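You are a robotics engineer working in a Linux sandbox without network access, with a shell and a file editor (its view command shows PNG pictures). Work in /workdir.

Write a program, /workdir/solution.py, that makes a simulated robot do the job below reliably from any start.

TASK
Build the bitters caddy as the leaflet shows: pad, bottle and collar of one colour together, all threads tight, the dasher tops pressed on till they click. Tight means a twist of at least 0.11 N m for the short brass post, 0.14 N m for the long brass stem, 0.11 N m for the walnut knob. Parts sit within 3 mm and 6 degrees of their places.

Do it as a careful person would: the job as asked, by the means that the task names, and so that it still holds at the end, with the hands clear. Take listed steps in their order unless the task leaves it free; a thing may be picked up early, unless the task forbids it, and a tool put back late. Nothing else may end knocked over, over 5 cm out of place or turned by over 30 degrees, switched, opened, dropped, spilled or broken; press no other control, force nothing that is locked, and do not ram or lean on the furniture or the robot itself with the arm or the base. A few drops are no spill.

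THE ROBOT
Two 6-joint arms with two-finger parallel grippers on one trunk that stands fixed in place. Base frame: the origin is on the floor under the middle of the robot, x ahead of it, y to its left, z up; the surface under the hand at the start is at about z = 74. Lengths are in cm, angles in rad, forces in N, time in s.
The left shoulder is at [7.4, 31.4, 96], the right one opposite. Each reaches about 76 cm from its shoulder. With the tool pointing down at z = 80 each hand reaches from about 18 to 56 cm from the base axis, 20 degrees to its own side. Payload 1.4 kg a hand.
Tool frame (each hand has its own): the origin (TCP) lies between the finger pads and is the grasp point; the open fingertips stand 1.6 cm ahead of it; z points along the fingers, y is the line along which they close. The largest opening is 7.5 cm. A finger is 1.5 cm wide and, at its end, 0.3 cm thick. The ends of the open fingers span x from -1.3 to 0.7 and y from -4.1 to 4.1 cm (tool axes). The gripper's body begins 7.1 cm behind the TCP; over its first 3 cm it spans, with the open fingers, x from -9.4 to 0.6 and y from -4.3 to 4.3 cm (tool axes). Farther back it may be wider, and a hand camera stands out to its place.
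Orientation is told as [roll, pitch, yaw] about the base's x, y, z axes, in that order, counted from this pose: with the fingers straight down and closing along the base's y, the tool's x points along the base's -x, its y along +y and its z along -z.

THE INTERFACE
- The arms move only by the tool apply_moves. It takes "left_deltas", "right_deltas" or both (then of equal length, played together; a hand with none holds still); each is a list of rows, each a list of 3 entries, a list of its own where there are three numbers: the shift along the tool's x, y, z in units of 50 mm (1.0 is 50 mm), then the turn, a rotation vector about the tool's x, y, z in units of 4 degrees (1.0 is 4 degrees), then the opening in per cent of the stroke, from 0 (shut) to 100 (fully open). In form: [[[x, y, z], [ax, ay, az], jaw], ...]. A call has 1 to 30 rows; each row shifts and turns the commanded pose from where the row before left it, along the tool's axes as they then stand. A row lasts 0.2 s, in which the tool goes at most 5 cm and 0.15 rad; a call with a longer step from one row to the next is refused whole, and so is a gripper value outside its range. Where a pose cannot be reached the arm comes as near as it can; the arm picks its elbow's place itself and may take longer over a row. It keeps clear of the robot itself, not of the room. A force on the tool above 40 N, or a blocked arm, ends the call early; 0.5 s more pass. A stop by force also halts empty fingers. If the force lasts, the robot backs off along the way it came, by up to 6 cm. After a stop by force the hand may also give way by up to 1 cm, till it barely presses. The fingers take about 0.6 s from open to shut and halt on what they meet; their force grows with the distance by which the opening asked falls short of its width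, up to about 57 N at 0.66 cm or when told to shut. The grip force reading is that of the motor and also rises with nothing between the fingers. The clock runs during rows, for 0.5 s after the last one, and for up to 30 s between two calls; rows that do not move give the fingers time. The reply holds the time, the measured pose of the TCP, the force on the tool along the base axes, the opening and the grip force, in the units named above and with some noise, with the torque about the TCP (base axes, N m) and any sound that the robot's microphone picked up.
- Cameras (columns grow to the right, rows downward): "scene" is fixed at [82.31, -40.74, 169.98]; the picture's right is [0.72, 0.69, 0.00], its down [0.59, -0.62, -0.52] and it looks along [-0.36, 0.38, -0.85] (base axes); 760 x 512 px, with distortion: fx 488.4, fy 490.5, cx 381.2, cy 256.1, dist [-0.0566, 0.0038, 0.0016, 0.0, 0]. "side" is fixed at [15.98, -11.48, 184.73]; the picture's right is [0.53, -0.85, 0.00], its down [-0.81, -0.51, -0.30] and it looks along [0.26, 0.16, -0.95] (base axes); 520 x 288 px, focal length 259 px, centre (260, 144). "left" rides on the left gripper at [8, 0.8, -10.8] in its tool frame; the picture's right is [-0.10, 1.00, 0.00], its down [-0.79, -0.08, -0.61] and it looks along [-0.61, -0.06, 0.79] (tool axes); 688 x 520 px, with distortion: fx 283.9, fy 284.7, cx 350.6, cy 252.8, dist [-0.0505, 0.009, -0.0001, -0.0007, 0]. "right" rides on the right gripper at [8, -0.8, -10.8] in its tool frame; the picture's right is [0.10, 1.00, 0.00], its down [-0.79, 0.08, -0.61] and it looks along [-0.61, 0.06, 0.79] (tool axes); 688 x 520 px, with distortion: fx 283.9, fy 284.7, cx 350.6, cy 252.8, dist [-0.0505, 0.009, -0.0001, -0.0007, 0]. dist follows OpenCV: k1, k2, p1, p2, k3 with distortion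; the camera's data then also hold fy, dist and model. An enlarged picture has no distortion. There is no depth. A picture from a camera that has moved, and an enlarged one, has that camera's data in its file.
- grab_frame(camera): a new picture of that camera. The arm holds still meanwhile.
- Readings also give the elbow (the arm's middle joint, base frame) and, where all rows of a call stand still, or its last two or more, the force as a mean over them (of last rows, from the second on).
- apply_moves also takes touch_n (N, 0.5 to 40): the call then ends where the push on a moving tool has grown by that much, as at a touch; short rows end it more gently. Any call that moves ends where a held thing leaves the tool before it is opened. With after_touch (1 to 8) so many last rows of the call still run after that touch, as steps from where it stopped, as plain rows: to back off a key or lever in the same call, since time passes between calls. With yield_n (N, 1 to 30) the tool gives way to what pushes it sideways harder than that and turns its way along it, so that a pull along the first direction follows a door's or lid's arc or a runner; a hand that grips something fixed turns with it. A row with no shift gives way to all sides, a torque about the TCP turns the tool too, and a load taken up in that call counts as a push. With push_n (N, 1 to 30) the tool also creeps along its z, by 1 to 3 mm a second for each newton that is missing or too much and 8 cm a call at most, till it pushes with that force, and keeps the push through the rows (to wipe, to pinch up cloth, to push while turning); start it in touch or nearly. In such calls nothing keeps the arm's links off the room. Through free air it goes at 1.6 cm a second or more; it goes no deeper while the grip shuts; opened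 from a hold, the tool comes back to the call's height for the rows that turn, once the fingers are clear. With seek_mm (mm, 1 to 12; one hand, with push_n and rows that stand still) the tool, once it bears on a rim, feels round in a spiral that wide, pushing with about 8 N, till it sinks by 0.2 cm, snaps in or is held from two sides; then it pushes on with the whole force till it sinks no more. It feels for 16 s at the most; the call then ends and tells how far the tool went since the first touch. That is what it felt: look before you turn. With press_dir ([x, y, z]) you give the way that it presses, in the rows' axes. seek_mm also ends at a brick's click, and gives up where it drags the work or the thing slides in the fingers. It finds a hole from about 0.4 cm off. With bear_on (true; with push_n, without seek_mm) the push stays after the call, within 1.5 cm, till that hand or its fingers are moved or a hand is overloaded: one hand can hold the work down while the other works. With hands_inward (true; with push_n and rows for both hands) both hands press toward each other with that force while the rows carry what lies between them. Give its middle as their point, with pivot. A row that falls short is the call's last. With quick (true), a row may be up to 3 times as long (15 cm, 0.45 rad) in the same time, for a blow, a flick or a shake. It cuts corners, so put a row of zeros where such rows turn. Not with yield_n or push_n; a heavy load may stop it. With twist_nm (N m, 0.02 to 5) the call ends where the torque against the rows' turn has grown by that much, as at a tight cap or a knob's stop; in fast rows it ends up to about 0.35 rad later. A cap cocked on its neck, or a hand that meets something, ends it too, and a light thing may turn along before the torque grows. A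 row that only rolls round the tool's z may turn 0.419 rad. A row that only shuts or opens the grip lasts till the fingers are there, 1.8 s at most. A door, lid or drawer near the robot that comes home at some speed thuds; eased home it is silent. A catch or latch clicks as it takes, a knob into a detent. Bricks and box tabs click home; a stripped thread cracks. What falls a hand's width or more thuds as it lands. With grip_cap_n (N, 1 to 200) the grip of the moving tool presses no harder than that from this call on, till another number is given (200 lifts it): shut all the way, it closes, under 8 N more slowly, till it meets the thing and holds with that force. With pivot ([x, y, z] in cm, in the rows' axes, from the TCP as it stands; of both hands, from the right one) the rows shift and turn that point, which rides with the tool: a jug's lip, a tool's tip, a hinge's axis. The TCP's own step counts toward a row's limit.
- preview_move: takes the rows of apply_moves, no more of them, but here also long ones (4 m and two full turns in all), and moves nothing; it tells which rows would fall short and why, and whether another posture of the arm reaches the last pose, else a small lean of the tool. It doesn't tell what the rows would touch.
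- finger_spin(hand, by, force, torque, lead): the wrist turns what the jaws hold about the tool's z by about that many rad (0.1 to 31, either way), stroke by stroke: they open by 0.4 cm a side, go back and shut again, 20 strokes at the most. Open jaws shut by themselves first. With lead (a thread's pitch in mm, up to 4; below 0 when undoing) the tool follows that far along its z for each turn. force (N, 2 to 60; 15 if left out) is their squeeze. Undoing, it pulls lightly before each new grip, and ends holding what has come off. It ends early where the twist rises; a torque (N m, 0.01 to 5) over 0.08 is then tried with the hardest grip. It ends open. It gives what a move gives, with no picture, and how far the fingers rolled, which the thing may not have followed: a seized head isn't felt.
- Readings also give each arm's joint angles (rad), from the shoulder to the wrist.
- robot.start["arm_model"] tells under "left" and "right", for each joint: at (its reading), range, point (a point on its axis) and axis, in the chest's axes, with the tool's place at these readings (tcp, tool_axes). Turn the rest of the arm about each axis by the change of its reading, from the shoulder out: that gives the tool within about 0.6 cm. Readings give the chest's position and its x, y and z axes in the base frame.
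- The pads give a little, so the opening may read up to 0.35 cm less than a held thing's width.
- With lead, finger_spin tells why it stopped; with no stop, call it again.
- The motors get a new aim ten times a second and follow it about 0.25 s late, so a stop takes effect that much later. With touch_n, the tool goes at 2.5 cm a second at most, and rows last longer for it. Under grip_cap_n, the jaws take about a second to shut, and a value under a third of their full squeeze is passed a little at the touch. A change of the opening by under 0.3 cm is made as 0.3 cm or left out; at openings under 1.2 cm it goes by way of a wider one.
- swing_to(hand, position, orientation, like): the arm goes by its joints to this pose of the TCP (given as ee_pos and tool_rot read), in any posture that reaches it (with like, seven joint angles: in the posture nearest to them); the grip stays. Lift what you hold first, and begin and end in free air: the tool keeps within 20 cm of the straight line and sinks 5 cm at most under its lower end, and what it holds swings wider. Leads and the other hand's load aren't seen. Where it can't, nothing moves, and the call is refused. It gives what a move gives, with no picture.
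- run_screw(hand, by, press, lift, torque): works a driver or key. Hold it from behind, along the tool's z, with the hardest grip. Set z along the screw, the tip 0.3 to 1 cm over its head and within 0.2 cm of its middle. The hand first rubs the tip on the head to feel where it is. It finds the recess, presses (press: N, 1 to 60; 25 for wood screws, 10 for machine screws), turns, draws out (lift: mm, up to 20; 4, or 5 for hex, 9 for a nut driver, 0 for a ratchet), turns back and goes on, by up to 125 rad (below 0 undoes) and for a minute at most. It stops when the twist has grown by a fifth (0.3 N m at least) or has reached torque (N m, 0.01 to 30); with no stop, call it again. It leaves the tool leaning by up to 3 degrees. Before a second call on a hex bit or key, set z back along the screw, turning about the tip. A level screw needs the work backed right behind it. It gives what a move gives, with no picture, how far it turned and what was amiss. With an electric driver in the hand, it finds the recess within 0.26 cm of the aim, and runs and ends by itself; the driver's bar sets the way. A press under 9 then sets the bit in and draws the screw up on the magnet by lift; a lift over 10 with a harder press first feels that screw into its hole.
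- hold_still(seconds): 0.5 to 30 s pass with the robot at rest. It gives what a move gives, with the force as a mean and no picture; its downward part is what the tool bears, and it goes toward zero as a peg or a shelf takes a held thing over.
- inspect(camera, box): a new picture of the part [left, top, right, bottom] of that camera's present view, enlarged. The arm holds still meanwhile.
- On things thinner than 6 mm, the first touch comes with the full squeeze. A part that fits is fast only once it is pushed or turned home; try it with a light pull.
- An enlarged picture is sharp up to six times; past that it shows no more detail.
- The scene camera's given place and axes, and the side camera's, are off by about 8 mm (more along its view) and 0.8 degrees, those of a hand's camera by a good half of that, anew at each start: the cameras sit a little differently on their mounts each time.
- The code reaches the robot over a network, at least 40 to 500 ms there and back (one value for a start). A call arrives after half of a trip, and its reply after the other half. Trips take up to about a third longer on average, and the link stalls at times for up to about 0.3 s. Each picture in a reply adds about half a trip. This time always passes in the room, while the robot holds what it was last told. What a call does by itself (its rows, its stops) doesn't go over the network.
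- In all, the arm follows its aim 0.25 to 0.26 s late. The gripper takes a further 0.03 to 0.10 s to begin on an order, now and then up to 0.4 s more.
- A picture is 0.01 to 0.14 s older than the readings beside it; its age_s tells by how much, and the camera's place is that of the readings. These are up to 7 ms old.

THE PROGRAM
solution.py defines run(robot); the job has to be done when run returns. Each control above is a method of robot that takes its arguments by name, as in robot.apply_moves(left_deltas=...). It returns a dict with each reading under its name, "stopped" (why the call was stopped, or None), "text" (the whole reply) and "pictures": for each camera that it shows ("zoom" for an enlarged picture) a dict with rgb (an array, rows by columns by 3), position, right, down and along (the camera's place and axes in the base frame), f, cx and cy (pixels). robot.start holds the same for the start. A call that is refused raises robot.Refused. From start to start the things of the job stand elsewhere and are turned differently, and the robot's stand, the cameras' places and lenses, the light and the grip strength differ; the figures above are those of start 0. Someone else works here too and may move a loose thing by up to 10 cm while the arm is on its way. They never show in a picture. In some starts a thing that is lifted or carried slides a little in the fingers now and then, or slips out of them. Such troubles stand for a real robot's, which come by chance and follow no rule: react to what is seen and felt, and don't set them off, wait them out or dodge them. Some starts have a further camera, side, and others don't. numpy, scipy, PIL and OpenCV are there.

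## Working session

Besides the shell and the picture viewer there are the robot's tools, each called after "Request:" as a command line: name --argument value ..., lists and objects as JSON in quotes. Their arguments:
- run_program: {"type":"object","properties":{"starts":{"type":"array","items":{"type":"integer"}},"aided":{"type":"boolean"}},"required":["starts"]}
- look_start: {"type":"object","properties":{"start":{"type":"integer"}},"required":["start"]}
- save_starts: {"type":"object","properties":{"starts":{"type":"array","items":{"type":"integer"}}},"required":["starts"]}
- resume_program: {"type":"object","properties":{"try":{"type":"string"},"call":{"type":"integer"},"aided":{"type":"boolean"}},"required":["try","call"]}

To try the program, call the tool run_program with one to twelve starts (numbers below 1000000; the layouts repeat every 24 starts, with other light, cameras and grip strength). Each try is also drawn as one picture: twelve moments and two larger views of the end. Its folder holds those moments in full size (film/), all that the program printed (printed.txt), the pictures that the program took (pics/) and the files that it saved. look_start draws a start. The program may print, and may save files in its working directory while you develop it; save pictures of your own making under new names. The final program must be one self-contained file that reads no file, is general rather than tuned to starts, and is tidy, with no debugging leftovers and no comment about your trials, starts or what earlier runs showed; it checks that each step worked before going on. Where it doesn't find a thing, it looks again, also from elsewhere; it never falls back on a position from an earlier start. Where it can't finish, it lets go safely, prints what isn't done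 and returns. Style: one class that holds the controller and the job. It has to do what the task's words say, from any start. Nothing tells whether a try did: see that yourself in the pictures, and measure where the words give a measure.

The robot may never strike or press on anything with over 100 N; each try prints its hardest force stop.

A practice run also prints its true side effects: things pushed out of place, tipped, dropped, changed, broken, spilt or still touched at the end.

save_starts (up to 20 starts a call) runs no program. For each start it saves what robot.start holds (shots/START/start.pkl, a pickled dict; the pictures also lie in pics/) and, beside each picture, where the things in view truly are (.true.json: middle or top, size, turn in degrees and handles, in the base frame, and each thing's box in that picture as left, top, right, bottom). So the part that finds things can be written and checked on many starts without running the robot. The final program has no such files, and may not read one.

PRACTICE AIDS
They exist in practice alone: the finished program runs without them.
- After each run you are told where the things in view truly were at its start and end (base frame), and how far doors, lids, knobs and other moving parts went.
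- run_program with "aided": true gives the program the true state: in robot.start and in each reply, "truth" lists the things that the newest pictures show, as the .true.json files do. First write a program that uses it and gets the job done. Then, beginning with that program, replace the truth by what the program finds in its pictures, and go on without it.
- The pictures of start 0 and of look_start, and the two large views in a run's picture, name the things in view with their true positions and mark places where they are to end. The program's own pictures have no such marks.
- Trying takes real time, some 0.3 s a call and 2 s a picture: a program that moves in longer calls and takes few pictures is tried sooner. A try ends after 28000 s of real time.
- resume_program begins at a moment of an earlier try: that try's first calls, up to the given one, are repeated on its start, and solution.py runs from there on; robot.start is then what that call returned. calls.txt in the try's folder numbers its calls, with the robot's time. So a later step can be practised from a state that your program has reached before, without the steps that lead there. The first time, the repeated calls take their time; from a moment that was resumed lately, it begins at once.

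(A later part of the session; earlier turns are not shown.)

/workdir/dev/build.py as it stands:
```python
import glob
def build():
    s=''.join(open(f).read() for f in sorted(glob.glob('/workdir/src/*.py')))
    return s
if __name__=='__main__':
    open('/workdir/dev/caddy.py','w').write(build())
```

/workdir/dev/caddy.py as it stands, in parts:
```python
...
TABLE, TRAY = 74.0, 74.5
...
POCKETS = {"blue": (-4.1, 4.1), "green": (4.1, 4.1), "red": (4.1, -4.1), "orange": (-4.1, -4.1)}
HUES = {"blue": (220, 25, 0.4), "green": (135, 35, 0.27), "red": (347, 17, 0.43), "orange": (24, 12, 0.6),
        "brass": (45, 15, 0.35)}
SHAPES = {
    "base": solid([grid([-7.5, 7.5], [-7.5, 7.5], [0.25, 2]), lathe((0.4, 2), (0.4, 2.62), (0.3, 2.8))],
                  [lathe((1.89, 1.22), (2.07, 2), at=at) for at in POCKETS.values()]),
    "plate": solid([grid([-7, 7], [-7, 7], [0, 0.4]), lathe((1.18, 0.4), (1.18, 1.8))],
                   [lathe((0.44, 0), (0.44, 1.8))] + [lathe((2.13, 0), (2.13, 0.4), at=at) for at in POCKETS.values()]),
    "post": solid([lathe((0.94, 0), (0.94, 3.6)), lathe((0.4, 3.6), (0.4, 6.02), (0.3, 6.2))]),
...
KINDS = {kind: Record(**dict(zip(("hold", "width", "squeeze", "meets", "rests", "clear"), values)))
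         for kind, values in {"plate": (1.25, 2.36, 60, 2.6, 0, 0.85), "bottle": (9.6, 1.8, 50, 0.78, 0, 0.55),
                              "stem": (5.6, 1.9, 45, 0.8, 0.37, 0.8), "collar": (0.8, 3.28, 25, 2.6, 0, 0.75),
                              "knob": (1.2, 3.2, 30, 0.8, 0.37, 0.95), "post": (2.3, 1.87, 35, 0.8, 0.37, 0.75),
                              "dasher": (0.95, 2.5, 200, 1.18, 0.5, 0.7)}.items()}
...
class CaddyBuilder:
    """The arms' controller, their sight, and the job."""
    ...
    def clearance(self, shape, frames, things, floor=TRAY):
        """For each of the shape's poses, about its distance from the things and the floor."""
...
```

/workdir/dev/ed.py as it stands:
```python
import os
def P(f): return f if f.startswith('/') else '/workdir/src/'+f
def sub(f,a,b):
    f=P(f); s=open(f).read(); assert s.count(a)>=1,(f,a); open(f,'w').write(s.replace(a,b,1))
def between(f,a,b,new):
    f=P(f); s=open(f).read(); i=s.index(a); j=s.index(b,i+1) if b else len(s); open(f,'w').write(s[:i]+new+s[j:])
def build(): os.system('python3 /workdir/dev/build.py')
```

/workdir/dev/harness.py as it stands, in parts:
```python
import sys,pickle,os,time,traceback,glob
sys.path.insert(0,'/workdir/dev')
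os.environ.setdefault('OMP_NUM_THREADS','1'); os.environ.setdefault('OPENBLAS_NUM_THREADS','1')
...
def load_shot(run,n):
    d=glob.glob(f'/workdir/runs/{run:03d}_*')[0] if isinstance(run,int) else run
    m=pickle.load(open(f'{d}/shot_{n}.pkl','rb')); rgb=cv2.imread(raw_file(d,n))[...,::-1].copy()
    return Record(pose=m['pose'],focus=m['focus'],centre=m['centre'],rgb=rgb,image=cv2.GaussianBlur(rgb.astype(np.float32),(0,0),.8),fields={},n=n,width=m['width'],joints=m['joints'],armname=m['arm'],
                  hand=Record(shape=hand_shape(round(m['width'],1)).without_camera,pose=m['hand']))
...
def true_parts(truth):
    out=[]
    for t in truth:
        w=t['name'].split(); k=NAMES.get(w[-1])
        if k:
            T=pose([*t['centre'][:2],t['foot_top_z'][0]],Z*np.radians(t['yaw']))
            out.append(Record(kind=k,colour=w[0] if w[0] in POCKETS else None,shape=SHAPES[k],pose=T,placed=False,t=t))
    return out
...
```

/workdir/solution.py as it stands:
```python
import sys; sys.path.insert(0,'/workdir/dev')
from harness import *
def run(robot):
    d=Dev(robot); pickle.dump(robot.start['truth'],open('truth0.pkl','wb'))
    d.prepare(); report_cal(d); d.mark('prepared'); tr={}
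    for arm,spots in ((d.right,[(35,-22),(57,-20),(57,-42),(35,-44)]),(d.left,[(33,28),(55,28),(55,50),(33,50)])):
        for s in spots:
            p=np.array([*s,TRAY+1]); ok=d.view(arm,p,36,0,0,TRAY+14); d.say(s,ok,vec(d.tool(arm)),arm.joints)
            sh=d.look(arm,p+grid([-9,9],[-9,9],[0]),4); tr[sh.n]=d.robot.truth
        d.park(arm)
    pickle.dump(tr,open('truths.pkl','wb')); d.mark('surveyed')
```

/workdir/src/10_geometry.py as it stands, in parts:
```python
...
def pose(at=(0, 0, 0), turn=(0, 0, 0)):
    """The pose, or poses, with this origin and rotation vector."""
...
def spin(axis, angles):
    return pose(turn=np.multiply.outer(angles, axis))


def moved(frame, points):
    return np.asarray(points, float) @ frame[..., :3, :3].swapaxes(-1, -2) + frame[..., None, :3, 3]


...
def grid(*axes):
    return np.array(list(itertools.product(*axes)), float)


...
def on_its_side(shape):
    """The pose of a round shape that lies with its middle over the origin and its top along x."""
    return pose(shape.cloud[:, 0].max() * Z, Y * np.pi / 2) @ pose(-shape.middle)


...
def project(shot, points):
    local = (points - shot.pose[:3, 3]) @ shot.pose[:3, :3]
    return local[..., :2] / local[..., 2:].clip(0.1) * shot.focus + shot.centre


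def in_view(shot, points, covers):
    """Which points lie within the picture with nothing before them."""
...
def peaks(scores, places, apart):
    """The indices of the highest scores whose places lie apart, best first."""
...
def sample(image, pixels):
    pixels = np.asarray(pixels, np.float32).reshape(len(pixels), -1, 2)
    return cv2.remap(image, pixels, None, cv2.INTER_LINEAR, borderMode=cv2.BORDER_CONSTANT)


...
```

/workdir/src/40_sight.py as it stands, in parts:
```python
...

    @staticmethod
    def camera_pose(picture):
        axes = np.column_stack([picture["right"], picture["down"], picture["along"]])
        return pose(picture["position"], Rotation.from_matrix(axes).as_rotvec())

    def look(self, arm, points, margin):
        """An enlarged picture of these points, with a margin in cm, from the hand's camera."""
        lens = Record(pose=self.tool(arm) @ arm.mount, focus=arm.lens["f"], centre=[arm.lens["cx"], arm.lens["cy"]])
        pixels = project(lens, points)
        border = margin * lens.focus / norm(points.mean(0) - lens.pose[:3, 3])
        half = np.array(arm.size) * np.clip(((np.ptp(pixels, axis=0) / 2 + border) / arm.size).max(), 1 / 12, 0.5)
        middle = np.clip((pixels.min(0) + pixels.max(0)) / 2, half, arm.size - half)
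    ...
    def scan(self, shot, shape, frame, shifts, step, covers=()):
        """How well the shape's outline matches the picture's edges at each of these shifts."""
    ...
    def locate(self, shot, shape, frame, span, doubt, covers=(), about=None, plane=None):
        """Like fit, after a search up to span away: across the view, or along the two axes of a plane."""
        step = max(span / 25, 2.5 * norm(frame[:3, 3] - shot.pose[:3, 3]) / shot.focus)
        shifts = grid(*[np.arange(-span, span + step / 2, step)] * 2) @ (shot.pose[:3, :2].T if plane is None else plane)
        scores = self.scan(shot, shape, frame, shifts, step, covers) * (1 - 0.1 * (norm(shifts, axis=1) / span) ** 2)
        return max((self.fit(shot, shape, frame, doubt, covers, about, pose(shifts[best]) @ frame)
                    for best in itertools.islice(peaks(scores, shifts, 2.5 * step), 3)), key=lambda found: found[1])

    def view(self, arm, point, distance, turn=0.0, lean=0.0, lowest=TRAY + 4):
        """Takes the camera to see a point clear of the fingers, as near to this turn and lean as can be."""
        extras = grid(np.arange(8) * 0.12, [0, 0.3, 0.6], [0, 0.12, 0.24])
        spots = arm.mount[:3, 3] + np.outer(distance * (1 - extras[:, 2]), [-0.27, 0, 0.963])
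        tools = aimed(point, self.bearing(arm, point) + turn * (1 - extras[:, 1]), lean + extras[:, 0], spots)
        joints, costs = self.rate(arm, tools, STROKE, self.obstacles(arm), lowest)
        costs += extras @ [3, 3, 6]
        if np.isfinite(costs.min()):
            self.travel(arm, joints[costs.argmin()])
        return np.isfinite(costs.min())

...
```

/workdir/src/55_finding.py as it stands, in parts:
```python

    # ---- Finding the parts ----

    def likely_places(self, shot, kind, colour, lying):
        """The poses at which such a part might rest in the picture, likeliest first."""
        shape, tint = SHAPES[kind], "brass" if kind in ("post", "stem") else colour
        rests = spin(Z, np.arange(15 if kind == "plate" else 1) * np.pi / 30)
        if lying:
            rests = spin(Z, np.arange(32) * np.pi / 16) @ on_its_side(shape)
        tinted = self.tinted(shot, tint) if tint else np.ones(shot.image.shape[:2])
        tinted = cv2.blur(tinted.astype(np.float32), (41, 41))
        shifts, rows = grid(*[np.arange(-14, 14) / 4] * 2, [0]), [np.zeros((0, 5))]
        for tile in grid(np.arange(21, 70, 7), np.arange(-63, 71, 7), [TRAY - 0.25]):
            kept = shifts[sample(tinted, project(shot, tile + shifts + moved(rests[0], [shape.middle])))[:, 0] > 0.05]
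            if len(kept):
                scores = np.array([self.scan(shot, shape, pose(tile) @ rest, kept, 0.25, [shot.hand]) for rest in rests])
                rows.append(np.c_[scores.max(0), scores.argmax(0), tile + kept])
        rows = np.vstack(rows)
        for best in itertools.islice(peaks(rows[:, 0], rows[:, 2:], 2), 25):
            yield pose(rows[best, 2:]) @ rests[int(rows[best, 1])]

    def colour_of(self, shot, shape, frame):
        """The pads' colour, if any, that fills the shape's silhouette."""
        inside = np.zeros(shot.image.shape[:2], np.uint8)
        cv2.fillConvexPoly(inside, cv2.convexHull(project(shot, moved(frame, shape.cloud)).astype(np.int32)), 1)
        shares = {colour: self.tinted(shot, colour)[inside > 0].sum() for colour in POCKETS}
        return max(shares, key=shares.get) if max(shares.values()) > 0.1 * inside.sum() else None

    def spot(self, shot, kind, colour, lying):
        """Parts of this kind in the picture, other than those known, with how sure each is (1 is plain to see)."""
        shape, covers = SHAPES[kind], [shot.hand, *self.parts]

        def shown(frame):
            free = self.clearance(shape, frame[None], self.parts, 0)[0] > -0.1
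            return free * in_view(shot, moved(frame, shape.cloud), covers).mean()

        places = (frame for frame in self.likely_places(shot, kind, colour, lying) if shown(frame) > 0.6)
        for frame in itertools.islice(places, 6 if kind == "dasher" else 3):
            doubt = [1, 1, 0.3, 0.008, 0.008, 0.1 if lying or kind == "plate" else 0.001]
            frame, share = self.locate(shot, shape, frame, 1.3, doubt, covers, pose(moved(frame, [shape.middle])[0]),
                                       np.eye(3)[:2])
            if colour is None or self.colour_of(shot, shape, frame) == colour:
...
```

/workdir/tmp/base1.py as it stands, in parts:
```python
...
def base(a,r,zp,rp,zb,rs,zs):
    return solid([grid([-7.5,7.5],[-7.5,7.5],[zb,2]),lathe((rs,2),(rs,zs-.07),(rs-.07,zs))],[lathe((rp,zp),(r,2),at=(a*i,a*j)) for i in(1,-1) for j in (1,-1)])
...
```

View /workdir/tmp/a.png

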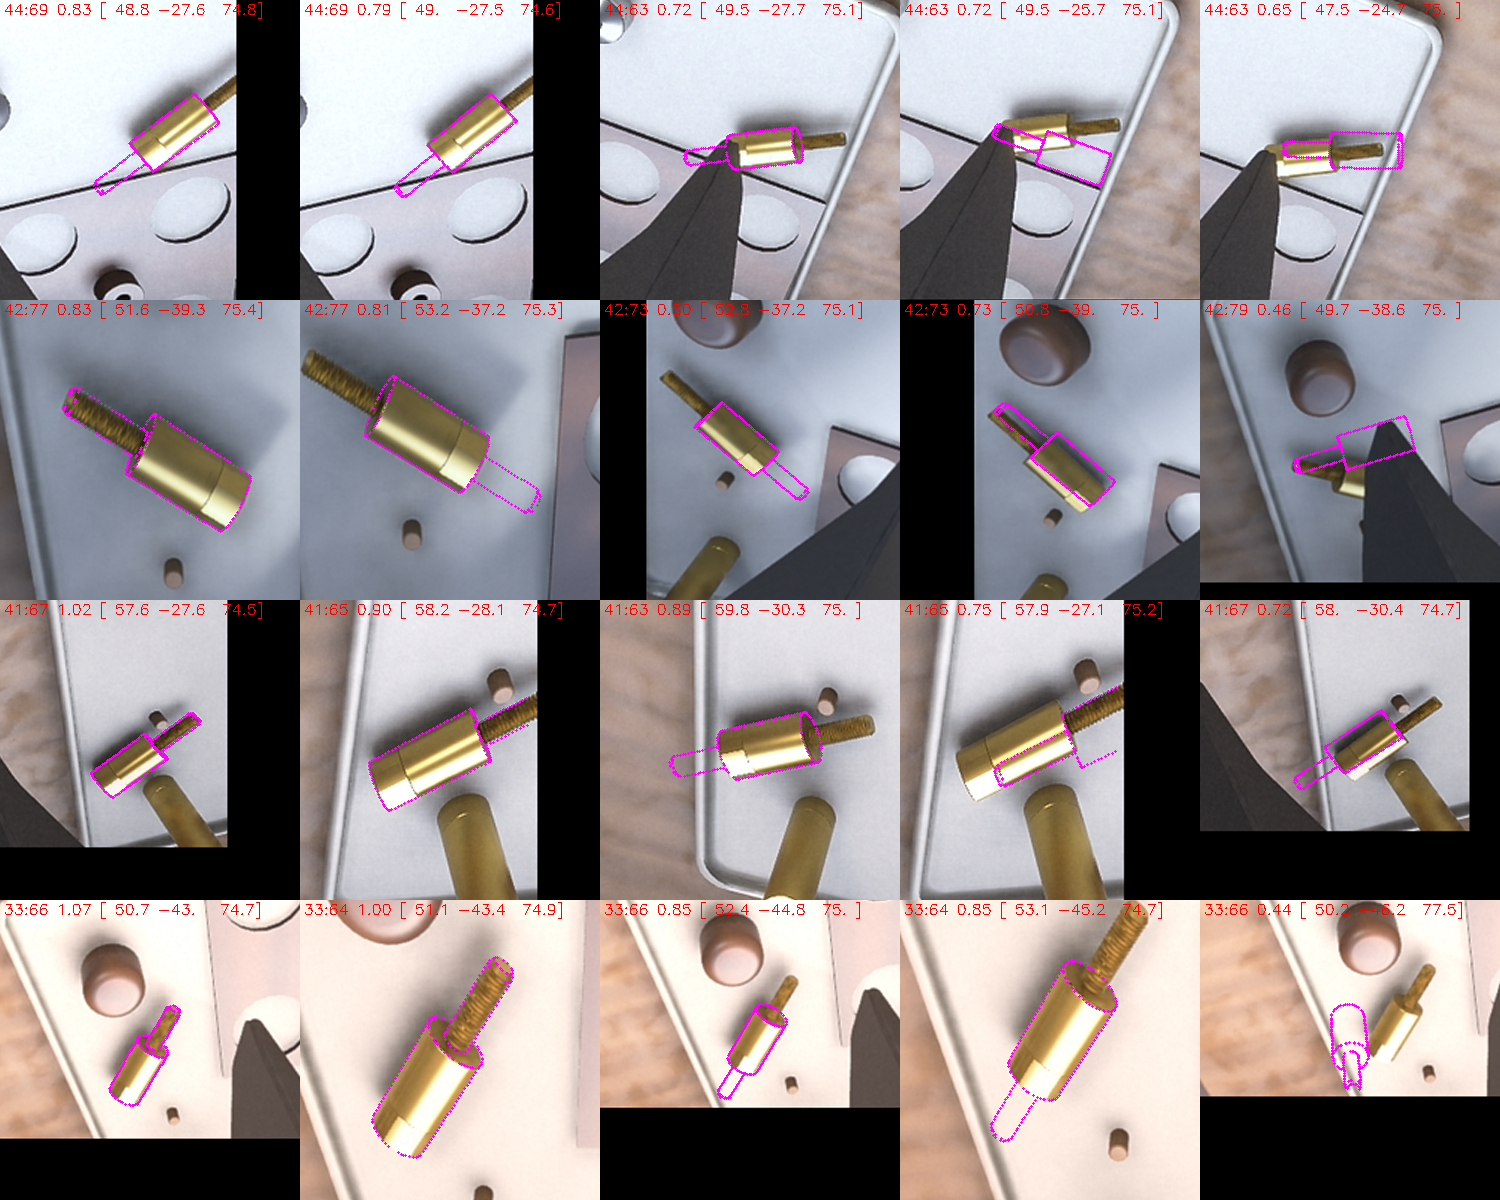

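```bash
cd /workdir; cat > tmp/e.py <<'E'
import sys; sys.path.insert(0,'/workdir/dev')
from ed import *
open('/workdir/src/55_finding.py','w').write('''
    # ---- Finding the parts ----

    def likely_places(self, shot, part, lying):
        """The poses at which the part might rest in the picture, likeliest first."""
        shape = part.shape
        rests = spin(Z, np.arange(15 if part.kind == "plate" else 1) * np.pi / 30)
        if lying:
            rests = spin(Z, np.arange(32) * np.pi / 16) @ on_its_side(shape)
        tinted = cv2.blur(self.tinted(shot, part.colour), (41, 41))
        shifts, rows = grid(*[np.arange(-14, 14) / 4] * 2, [0]), [np.zeros((0, 5))]
        for tile in grid(np.arange(21, 70, 7), np.arange(-63, 71, 7), [TRAY - 0.25]):
            kept = shifts[sample(tinted, project(shot, tile + shifts + moved(rests[0], [shape.middle])))[:, 0] > 0.05]
            if len(kept):
                scores = np.array([self.scan(shot, shape, pose(tile) @ rest, kept, 0.25, [shot.hand]) for rest in rests])
                rows.append(np.c_[scores.max(0), scores.argmax(0), tile + kept])
        rows = np.vstack(rows)
        for best in itertools.islice(peaks(rows[:, 0], rows[:, 2:], 1.5), 30):
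            yield pose(rows[best, 2:]) @ rests[int(rows[best, 1])]

    def room_for(self, part, frame):
        return self.clearance(part.shape, frame[None], self.known(part), 0)[0] > -0.2

    def sightings(self, shot, part, lying):
        """How sure it is that the part rests at a pose, with that pose, for the likeliest that no other part takes."""
        def shown(frame):
            return self.room_for(part, frame) * in_view(shot, moved(frame, part.shape.cloud), covers).mean()

        covers = [shot.hand, *self.known(part)]
        places = (frame for frame in self.likely_places(shot, part, lying) if shown(frame) > 0.6)
        for frame in itertools.islice(places, 5):
            sure, frame = self.compare(shot, part, frame, 1.3, [1, 1, 0.3, 0.008, 0.008, 0.1])
            yield sure * min(1, shown(frame) / 0.9), frame

    def recognise(self, shots, part, least, fallen):
        """Gives a missing part the pose that the pictures show best, if they show it well enough."""
        found = [(least, None)]
        for lying, shot in itertools.product((False, True)[:1 + (fallen and part.kind not in ("plate", "collar"))], shots):
            found += self.sightings(shot, part, lying)
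            if max(sure for sure, _ in found) > 0.95:
                break
        part.pose = max(found, key=lambda one: one[0])[1]
''')
between('40_sight.py','    @staticmethod\n    def tinted','    @staticmethod\n    def outline','''    @staticmethod
    def tinted(shot, colour):
        """One where the picture has this colour (or everywhere, for no colour), and zero elsewhere."""
        if colour is None:
            return np.ones(shot.image.shape[:2], np.float32)
        hue, spread, saturation = HUES[colour]
        hsv = cv2.cvtColor(shot.image / 255, cv2.COLOR_RGB2HSV)
        return np.float32((abs((hsv[..., 0] - hue + 180) % 360 - 180) < spread) & (hsv[..., 1] > saturation)
                          & (hsv[..., 2] > 0.1))

''')
sub('40_sight.py','''    def view(self''','''    def known(self, *ignored):
        return [part for part in self.parts if part.pose is not None and all(part is not one for one in ignored)]

    def compare(self, shot, part, frame, span, doubt):
        """How surely the picture shows the part near a pose (about 1 if plainly), and the pose that it shows."""
        covers = [shot.hand, *self.known(part)]
        frame, share = self.locate(shot, part.shape, frame, span, doubt, covers,
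                                   pose(moved(frame, [part.shape.middle])[0]), np.eye(3)[:2])
        core = moved(frame, part.shape.cloud * [0.8, 0.8, 1])
        core = np.vstack([core[:1], core[in_view(shot, core, covers)]])
        filled = sample(cv2.dilate(self.tinted(shot, part.colour), np.ones((7, 7))), project(shot, core)).mean()
        self._f = filled
        return share / KINDS[part.kind].clear * min(1, filled / (0.9 if part.colour == "brass" else 0.3)), frame

    def view(self''')
build()
E
python3 tmp/e.py
cat > tmp/det.py <<'E'
import sys; sys.path.insert(0,'/workdir/dev')
from harness import *
for st in map(int,sys.argv[1:]):
    run=f'/workdir/runs/023_start{st}'; B=CaddyBuilder.__new__(CaddyBuilder); B.__dict__.update(pickle.load(open(sorted(glob.glob(run+'/state_*.pkl'))[-1],'rb'))); B.base.shape=SHAPES['base']
    tr=pickle.load(open(run+'/truths.pkl','rb')); T={}
    for L in [pickle.load(open(run+'/truth0.pkl','rb')),*tr.values()]:
        for t in L: T[(t['name'],round(t['centre'][0]),round(t['centre'][1]))]=t
    TP=true_parts(T.values()); t0=time.time(); shots=[load_shot(run,n) for n in tr]; ts=[]; out=[]
    for kind in KINDS:
        for colour in (POCKETS if kind in('bottle','collar') else [None]*4 if kind=='dasher' else ['brass'] if kind in('post','stem') else [None]):
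            p=Record(kind=kind,colour=colour,shape=SHAPES[kind],pose=None); B.parts.append(p); log=[]
            def sg(*a):
                for s,f in CaddyBuilder.sightings(B,*a): log.append((s,B._f,f)); yield s,f
            B.sightings=sg; B.recognise(shots,p,.6,colour=='brass')
            if p.pose is None: out.append(f'{kind} {colour} MISSING'); continue
            s,f,_=max(log,key=lambda x:x[0]); c=moved(p.pose,[p.shape.middle])[0]; d=[norm(q.t['centre'][:2]-c[:2]) for q in TP if q.kind==kind and q.colour in (None,colour)]
            s2=max([0]+[l[0] for l in log if norm(moved(l[2],[p.shape.middle])[0]-c)>1.8])
            out.append(f'{p.kind[:2]}{(p.colour or "")[:1]}{"L"*int(p.pose[2,2]<.7)} {s:.2f}'+(f'({s2:.2f})' if s2>.6 and kind!='dasher' else '')+(f'f{f:.1f}' if f<.9 else '')+(f'/{min(d):.1f}@{c[:2].round()}' if min(d)>2.4 else ''))
        ts.append(round(time.time()-t0))
    print(st,ts,' '.join(out),flush=True)
E
(python3 tmp/det.py 24 25 27 30 31 32 > tmp/o1.txt 2>&1 &  python3 tmp/det.py 33 36 41 42 44 47 > tmp/o2.txt 2>&1; wait); cat tmp/o1.txt tmp/o2.txt
```

```text
24 [5, 7, 8, 10, 11, 11, 22] pl 1.02 bob 0.98f0.8 bog 0.99f0.9 bor 0.91 boo 1.05 stb 1.06 cob 1.13f0.6 cog 0.90 cor 1.03 coo 0.91 kn 1.03 pob 1.13 da 1.05/8.3@[ 43. -27.] da 1.09 da 0.94 dasher None MISSING
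25 [4, 8, 8, 11, 11, 13, 24] pl 1.10 bob 0.89f0.8 bog 1.03f0.8 bor 0.90(0.67) boo 1.08 stb 1.12 cob 0.99 cog 0.88 cor 1.18 coo 1.06f0.7 kn 1.02 pobL 1.08 da 1.03/13.6@[ 35. -21.] da 1.00 da 0.76 dasher None MISSING
27 [4, 6, 7, 9, 10, 12, 20] pl 1.02 bob 1.07(0.63)f0.8 bog 0.98f0.8 bor 1.08 boo 1.09f0.9 stb 1.16 cob 1.07 cog 1.02 cor 1.18f0.5 coo 1.01 kn 0.97 pobL 1.01f0.9 da 1.11 da 1.02/9.0@[ 37. -24.] da 0.93 da 0.88
30 [4, 7, 8, 9, 10, 12, 22] pl 1.06 bob 0.97f0.9 bog 1.09f0.9 bor 1.07f0.9 boo 1.04f0.9 stb 1.17 cob 1.12 cog 0.96 cor 1.17f0.7 coo 1.14 kn 1.05 pobL 1.16(0.65)f0.9 da 0.96/6.9@[ 35. -28.] da 0.94 da 0.92 da 0.89
31 [4, 7, 7, 9, 10, 11, 25] pl 0.99 bob 1.13 bog 1.12f0.9 bor 1.04(0.67) boo 1.19 stb 1.14 cob 1.10 cog 0.98 cor 1.18 coo 1.12 kn 1.03 pobL 0.99 da 0.98 da 0.98 da 0.85/13.2@[ 34. -28.] da 0.75
32 [4, 7, 8, 10, 10, 13, 19] pl 1.00 bob 1.06f0.6 bog 1.19f0.6 bor 1.31 boo 1.13(0.66) stb 1.16 cob 1.03 cog 0.91 cor 1.05 coo 1.06 kn 1.05 pobL 1.10(0.86) da 1.13/11.5@[ 45. -26.] da 1.04 da 1.01 da 1.22
33 [3, 5, 5, 8, 9, 11, 22] pl 1.06 bob 1.02f0.8 bog 1.03f0.9 bor 0.97 boo 1.09 stb 1.14 cob 0.97 cog 0.89 cor 1.15f0.7 coo 0.97 kn 0.98 pobL 1.00 da 0.97 da 0.92/5.0@[ 34. -26.] da 0.90 da 0.82
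36 [5, 8, 8, 9, 11, 12, 26] pl 1.08 bob 0.92f0.9 bog 0.92(0.62)f0.7 bor 1.05(0.65) boo 1.32f0.8 stb 1.12 cob 1.15 cog 1.02 cor 1.19f0.5 coo 1.01 kn 1.03(0.68) pobL 1.15 da 0.94 da 0.93 da 0.90 da 0.87/6.6@[ 36. -44.]
41 [4, 7, 7, 9, 10, 13, 20] pl 1.03 bob 0.85f0.9 bog 0.98 bor 0.75f0.9 boo 0.95f0.9 stb 1.20 cob 0.99 cog 1.03 cor 1.02 coo 1.01 kn 1.05 pobL 1.02(0.67) da 1.09/7.8@[ 46. -18.] da 1.06 da 0.99 da 0.80
42 [4, 6, 7, 8, 9, 12, 22] pl 1.05 bob 1.24 bog 1.18(0.63) bor 1.23(0.73) boo 1.30f0.9 stb 1.12f0.9 cob 0.97 cog 0.95 cor 1.07 coo 1.06 kn 1.04 pobL 0.83 da 0.99/7.9@[ 37. -28.] da 0.97 da 0.98 da 0.92
44 [5, 7, 7, 9, 11, 14, 25] pl 1.05 bob 1.07 bog 1.20f0.8 bor 1.22 boo 1.12f0.9 stb 1.12f0.9 cob 1.18 cog 1.05 cor 1.03f0.6 coo 1.05 kn 1.05 post brass MISSING da 1.02/13.0@[ 44. -36.] da 1.09 da 0.93 da 0.90
47 [5, 7, 8, 9, 11, 14, 25] pl 0.99 bob 1.00 bog 1.05f0.9 bor 0.94 boo 0.98f0.9 stb 1.19 cob 1.15f0.5 cog 0.95 cor 0.98f0.9 coo 1.06 kn 1.05 pobL 1.04 da 1.10/8.1@[ 42. -30.] da 0.99 da 0.91 da 0.90
```

```bash
cd /workdir; ls runs/021_start10 | grep -v -E '^(shot|fit)_' ; ls runs/022_start10 | grep -v -E '^(shot|fit)_'; cat runs/021_start10/solution.py 2>/dev/null | head -40; cat runs/022_start10/solution.py | head -50; grep -v settle runs/021_start10/log.txt | tail -22 | cut -c1-170; grep -n -i "heard" runs/022_start10/trace.txt | cut -c1-260 | head
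```

```text
calls.txt
film
film.png
log.txt
pics
printed.txt
solution.py
state_158.pkl
state_186.pkl
state_214.pkl
state_244.pkl
state_275.pkl
state_289.pkl
state_304.pkl
state_83.pkl
trace.txt
calls.txt
film
film.png
log.txt
pics
printed.txt
solution.py
state_334.pkl
state_407.pkl
state_437.pkl
state_465.pkl
state_490.pkl
state_518.pkl
state_529.pkl
state_542.pkl
trace.txt
import sys; sys.path.insert(0,'/workdir/dev')
from harness import *
def run(robot):
    d=Dev(robot,(17,58)); d.VS=1
    get=lambda k,c=None:[p for p in d.parts if p.kind==k and p.colour==c and not p.placed][0]
    arm=d.right; p=get('post'); assert d.pick(arm,p); d.mate(arm,d.base,pose(2*Z)); d.mark('post mated'); d.screw(arm); p.placed=True; d.park(arm); d.mark('post')
    arm=d.left
    for c in POCKETS:
        p=get('bottle',c); assert d.pick(arm,p); d.say('grasp',vec(arm.grasp)); d.mate(arm,d.base,pose([*POCKETS[c],1.22])); d.let_go(arm); p.placed=True; d.mark(c)
    d.park(arm); arm=d.right; p=get('plate'); assert d.pick(arm,p,.3); d.mark('plate held'); d.mate(arm,d.base,pose(5.6*Z)); d.mark('plate mated')
    d.look(arm,moved(d.tool(arm),hand_shape(2.3).cloud[:1]*0),20)
import sys; sys.path.insert(0,'/workdir/dev')
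from harness import *
def run(robot):
    d=Dev(robot,(21,304)); d.VS=0
    get=lambda k,c=None,pl=False:[p for p in d.parts if p.kind==k and p.colour==c and p.placed==pl][0]
    arm=d.right; plate=arm.held; d.let_go(arm,8); plate.placed=True
    p=get('stem'); assert d.pick(arm,p); d.say('grasp',vec(arm.grasp)); d.mate(arm,plate,pose(1.8*Z)); d.mark('stem mated'); d.screw(arm); p.placed=True; d.park(arm); d.mark('stem')
    arm=d.left
    for c in POCKETS:
        p=get('collar',c); assert d.pick(arm,p); d.say('grasp',vec(arm.grasp)); d.mate(arm,get('bottle',c,True),pose(8.4*Z)); d.let_go(arm); p.placed=True; d.mark(c)
    p=[p for p in d.parts if p.kind=='dasher' and p.pose[1,3]>0][0]; host=get('bottle','orange',True)
    assert d.pick(arm,p); d.say('grasp',vec(arm.grasp)); d.mark('dasher held')
    try: d.mate(arm,host,pose(9.62*Z))
    except RuntimeError as e: d.say(e)
    d.mark('dasher mated')
    for F in (4,7,10,14,18,22,26,30):
        d.follow(arm,[arm.goal]*5,-F*Z); d.tell(F,inv(host.pose)@d.tool(arm)@arm.grasp,d.reply['left_mean force'],d.reply['left_grasp_force'])
    d.follow(arm,[arm.goal]*5); d.sight_held(d.look(arm,moved(d.tool(arm)@arm.grasp,p.shape.cloud),2))
[219]   saw bottle True 0.45 [ 0.    1.14 -0.04  1.41  0.47  0.  ]
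[227] grasp [  5.585   0.011   8.771 126.866 -87.946 -41.021]
[233]   held True 0.59 [-0.1  -0.02 -0.03  0.08 -0.78 -0.05]
[233]   saw base True 0.92 [-0.05 -0.02 -0.01 -0.14  0.04  0.04]
[239] wiggle 0 0.33 [-0.02 -0.09  0.33  0.3  -0.04 -0.18]
[241] down 0 0.11 [ 0.1   0.04  0.11  0.26 -0.25  0.03]
[244] ===== red t=652 cpu=4
[250]   saw bottle True 0.53 [ 0.34  1.1  -0.11  1.14 -0.34 -0.  ]
[258] grasp [   4.661    0.017    9.091  118.692 -102.353  -32.416]
[263]   held True 0.64 [ 0.   -0.09 -0.08  0.3  -0.02 -0.15]
[263]   saw base True 0.93 [-0.05  0.15 -0.13  0.18  0.03 -0.14]
[270] wiggle 0 0.1 [ 0.07 -0.08  0.1   0.07 -0.24 -0.04]
[272] down 0 0.06 [ 0.04 -0.05  0.06  0.06 -0.14 -0.09]
[275] ===== orange t=736 cpu=5
[284]   saw plate True 0.95 [ 0.73  0.02 -0.15 -0.41  0.03 -0.01]
[289] ===== plate held t=772 cpu=5
[293]   held True 0.88 [-0.02  0.02  0.02  0.03 -0.03  0.11]
[297]   held True 0.81 [-0.01  0.   -0.    0.   -0.02  0.  ]
[297]   saw base True 0.81 [-0.08  0.11  0.04  0.07 -0.02 -0.51]
[302] wiggle 0 1.7 [ 0.07 -0.07  1.7  -0.04 -0.14  0.19]
[304] down 0 -0.01 [ 0.08 -0.07 -0.01 -0.05  0.07  0.04]
[304] ===== plate mated t=812 cpu=5
231:548 apply l 5 t 1480.9 [31.64, 6.55, 86.64] [-0.021, 0.03, -0.45] w 2.35 59.7 F [-1.44, -0.26, 15.35] [-0.05, -0.1, 0.03] heard: snap
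```

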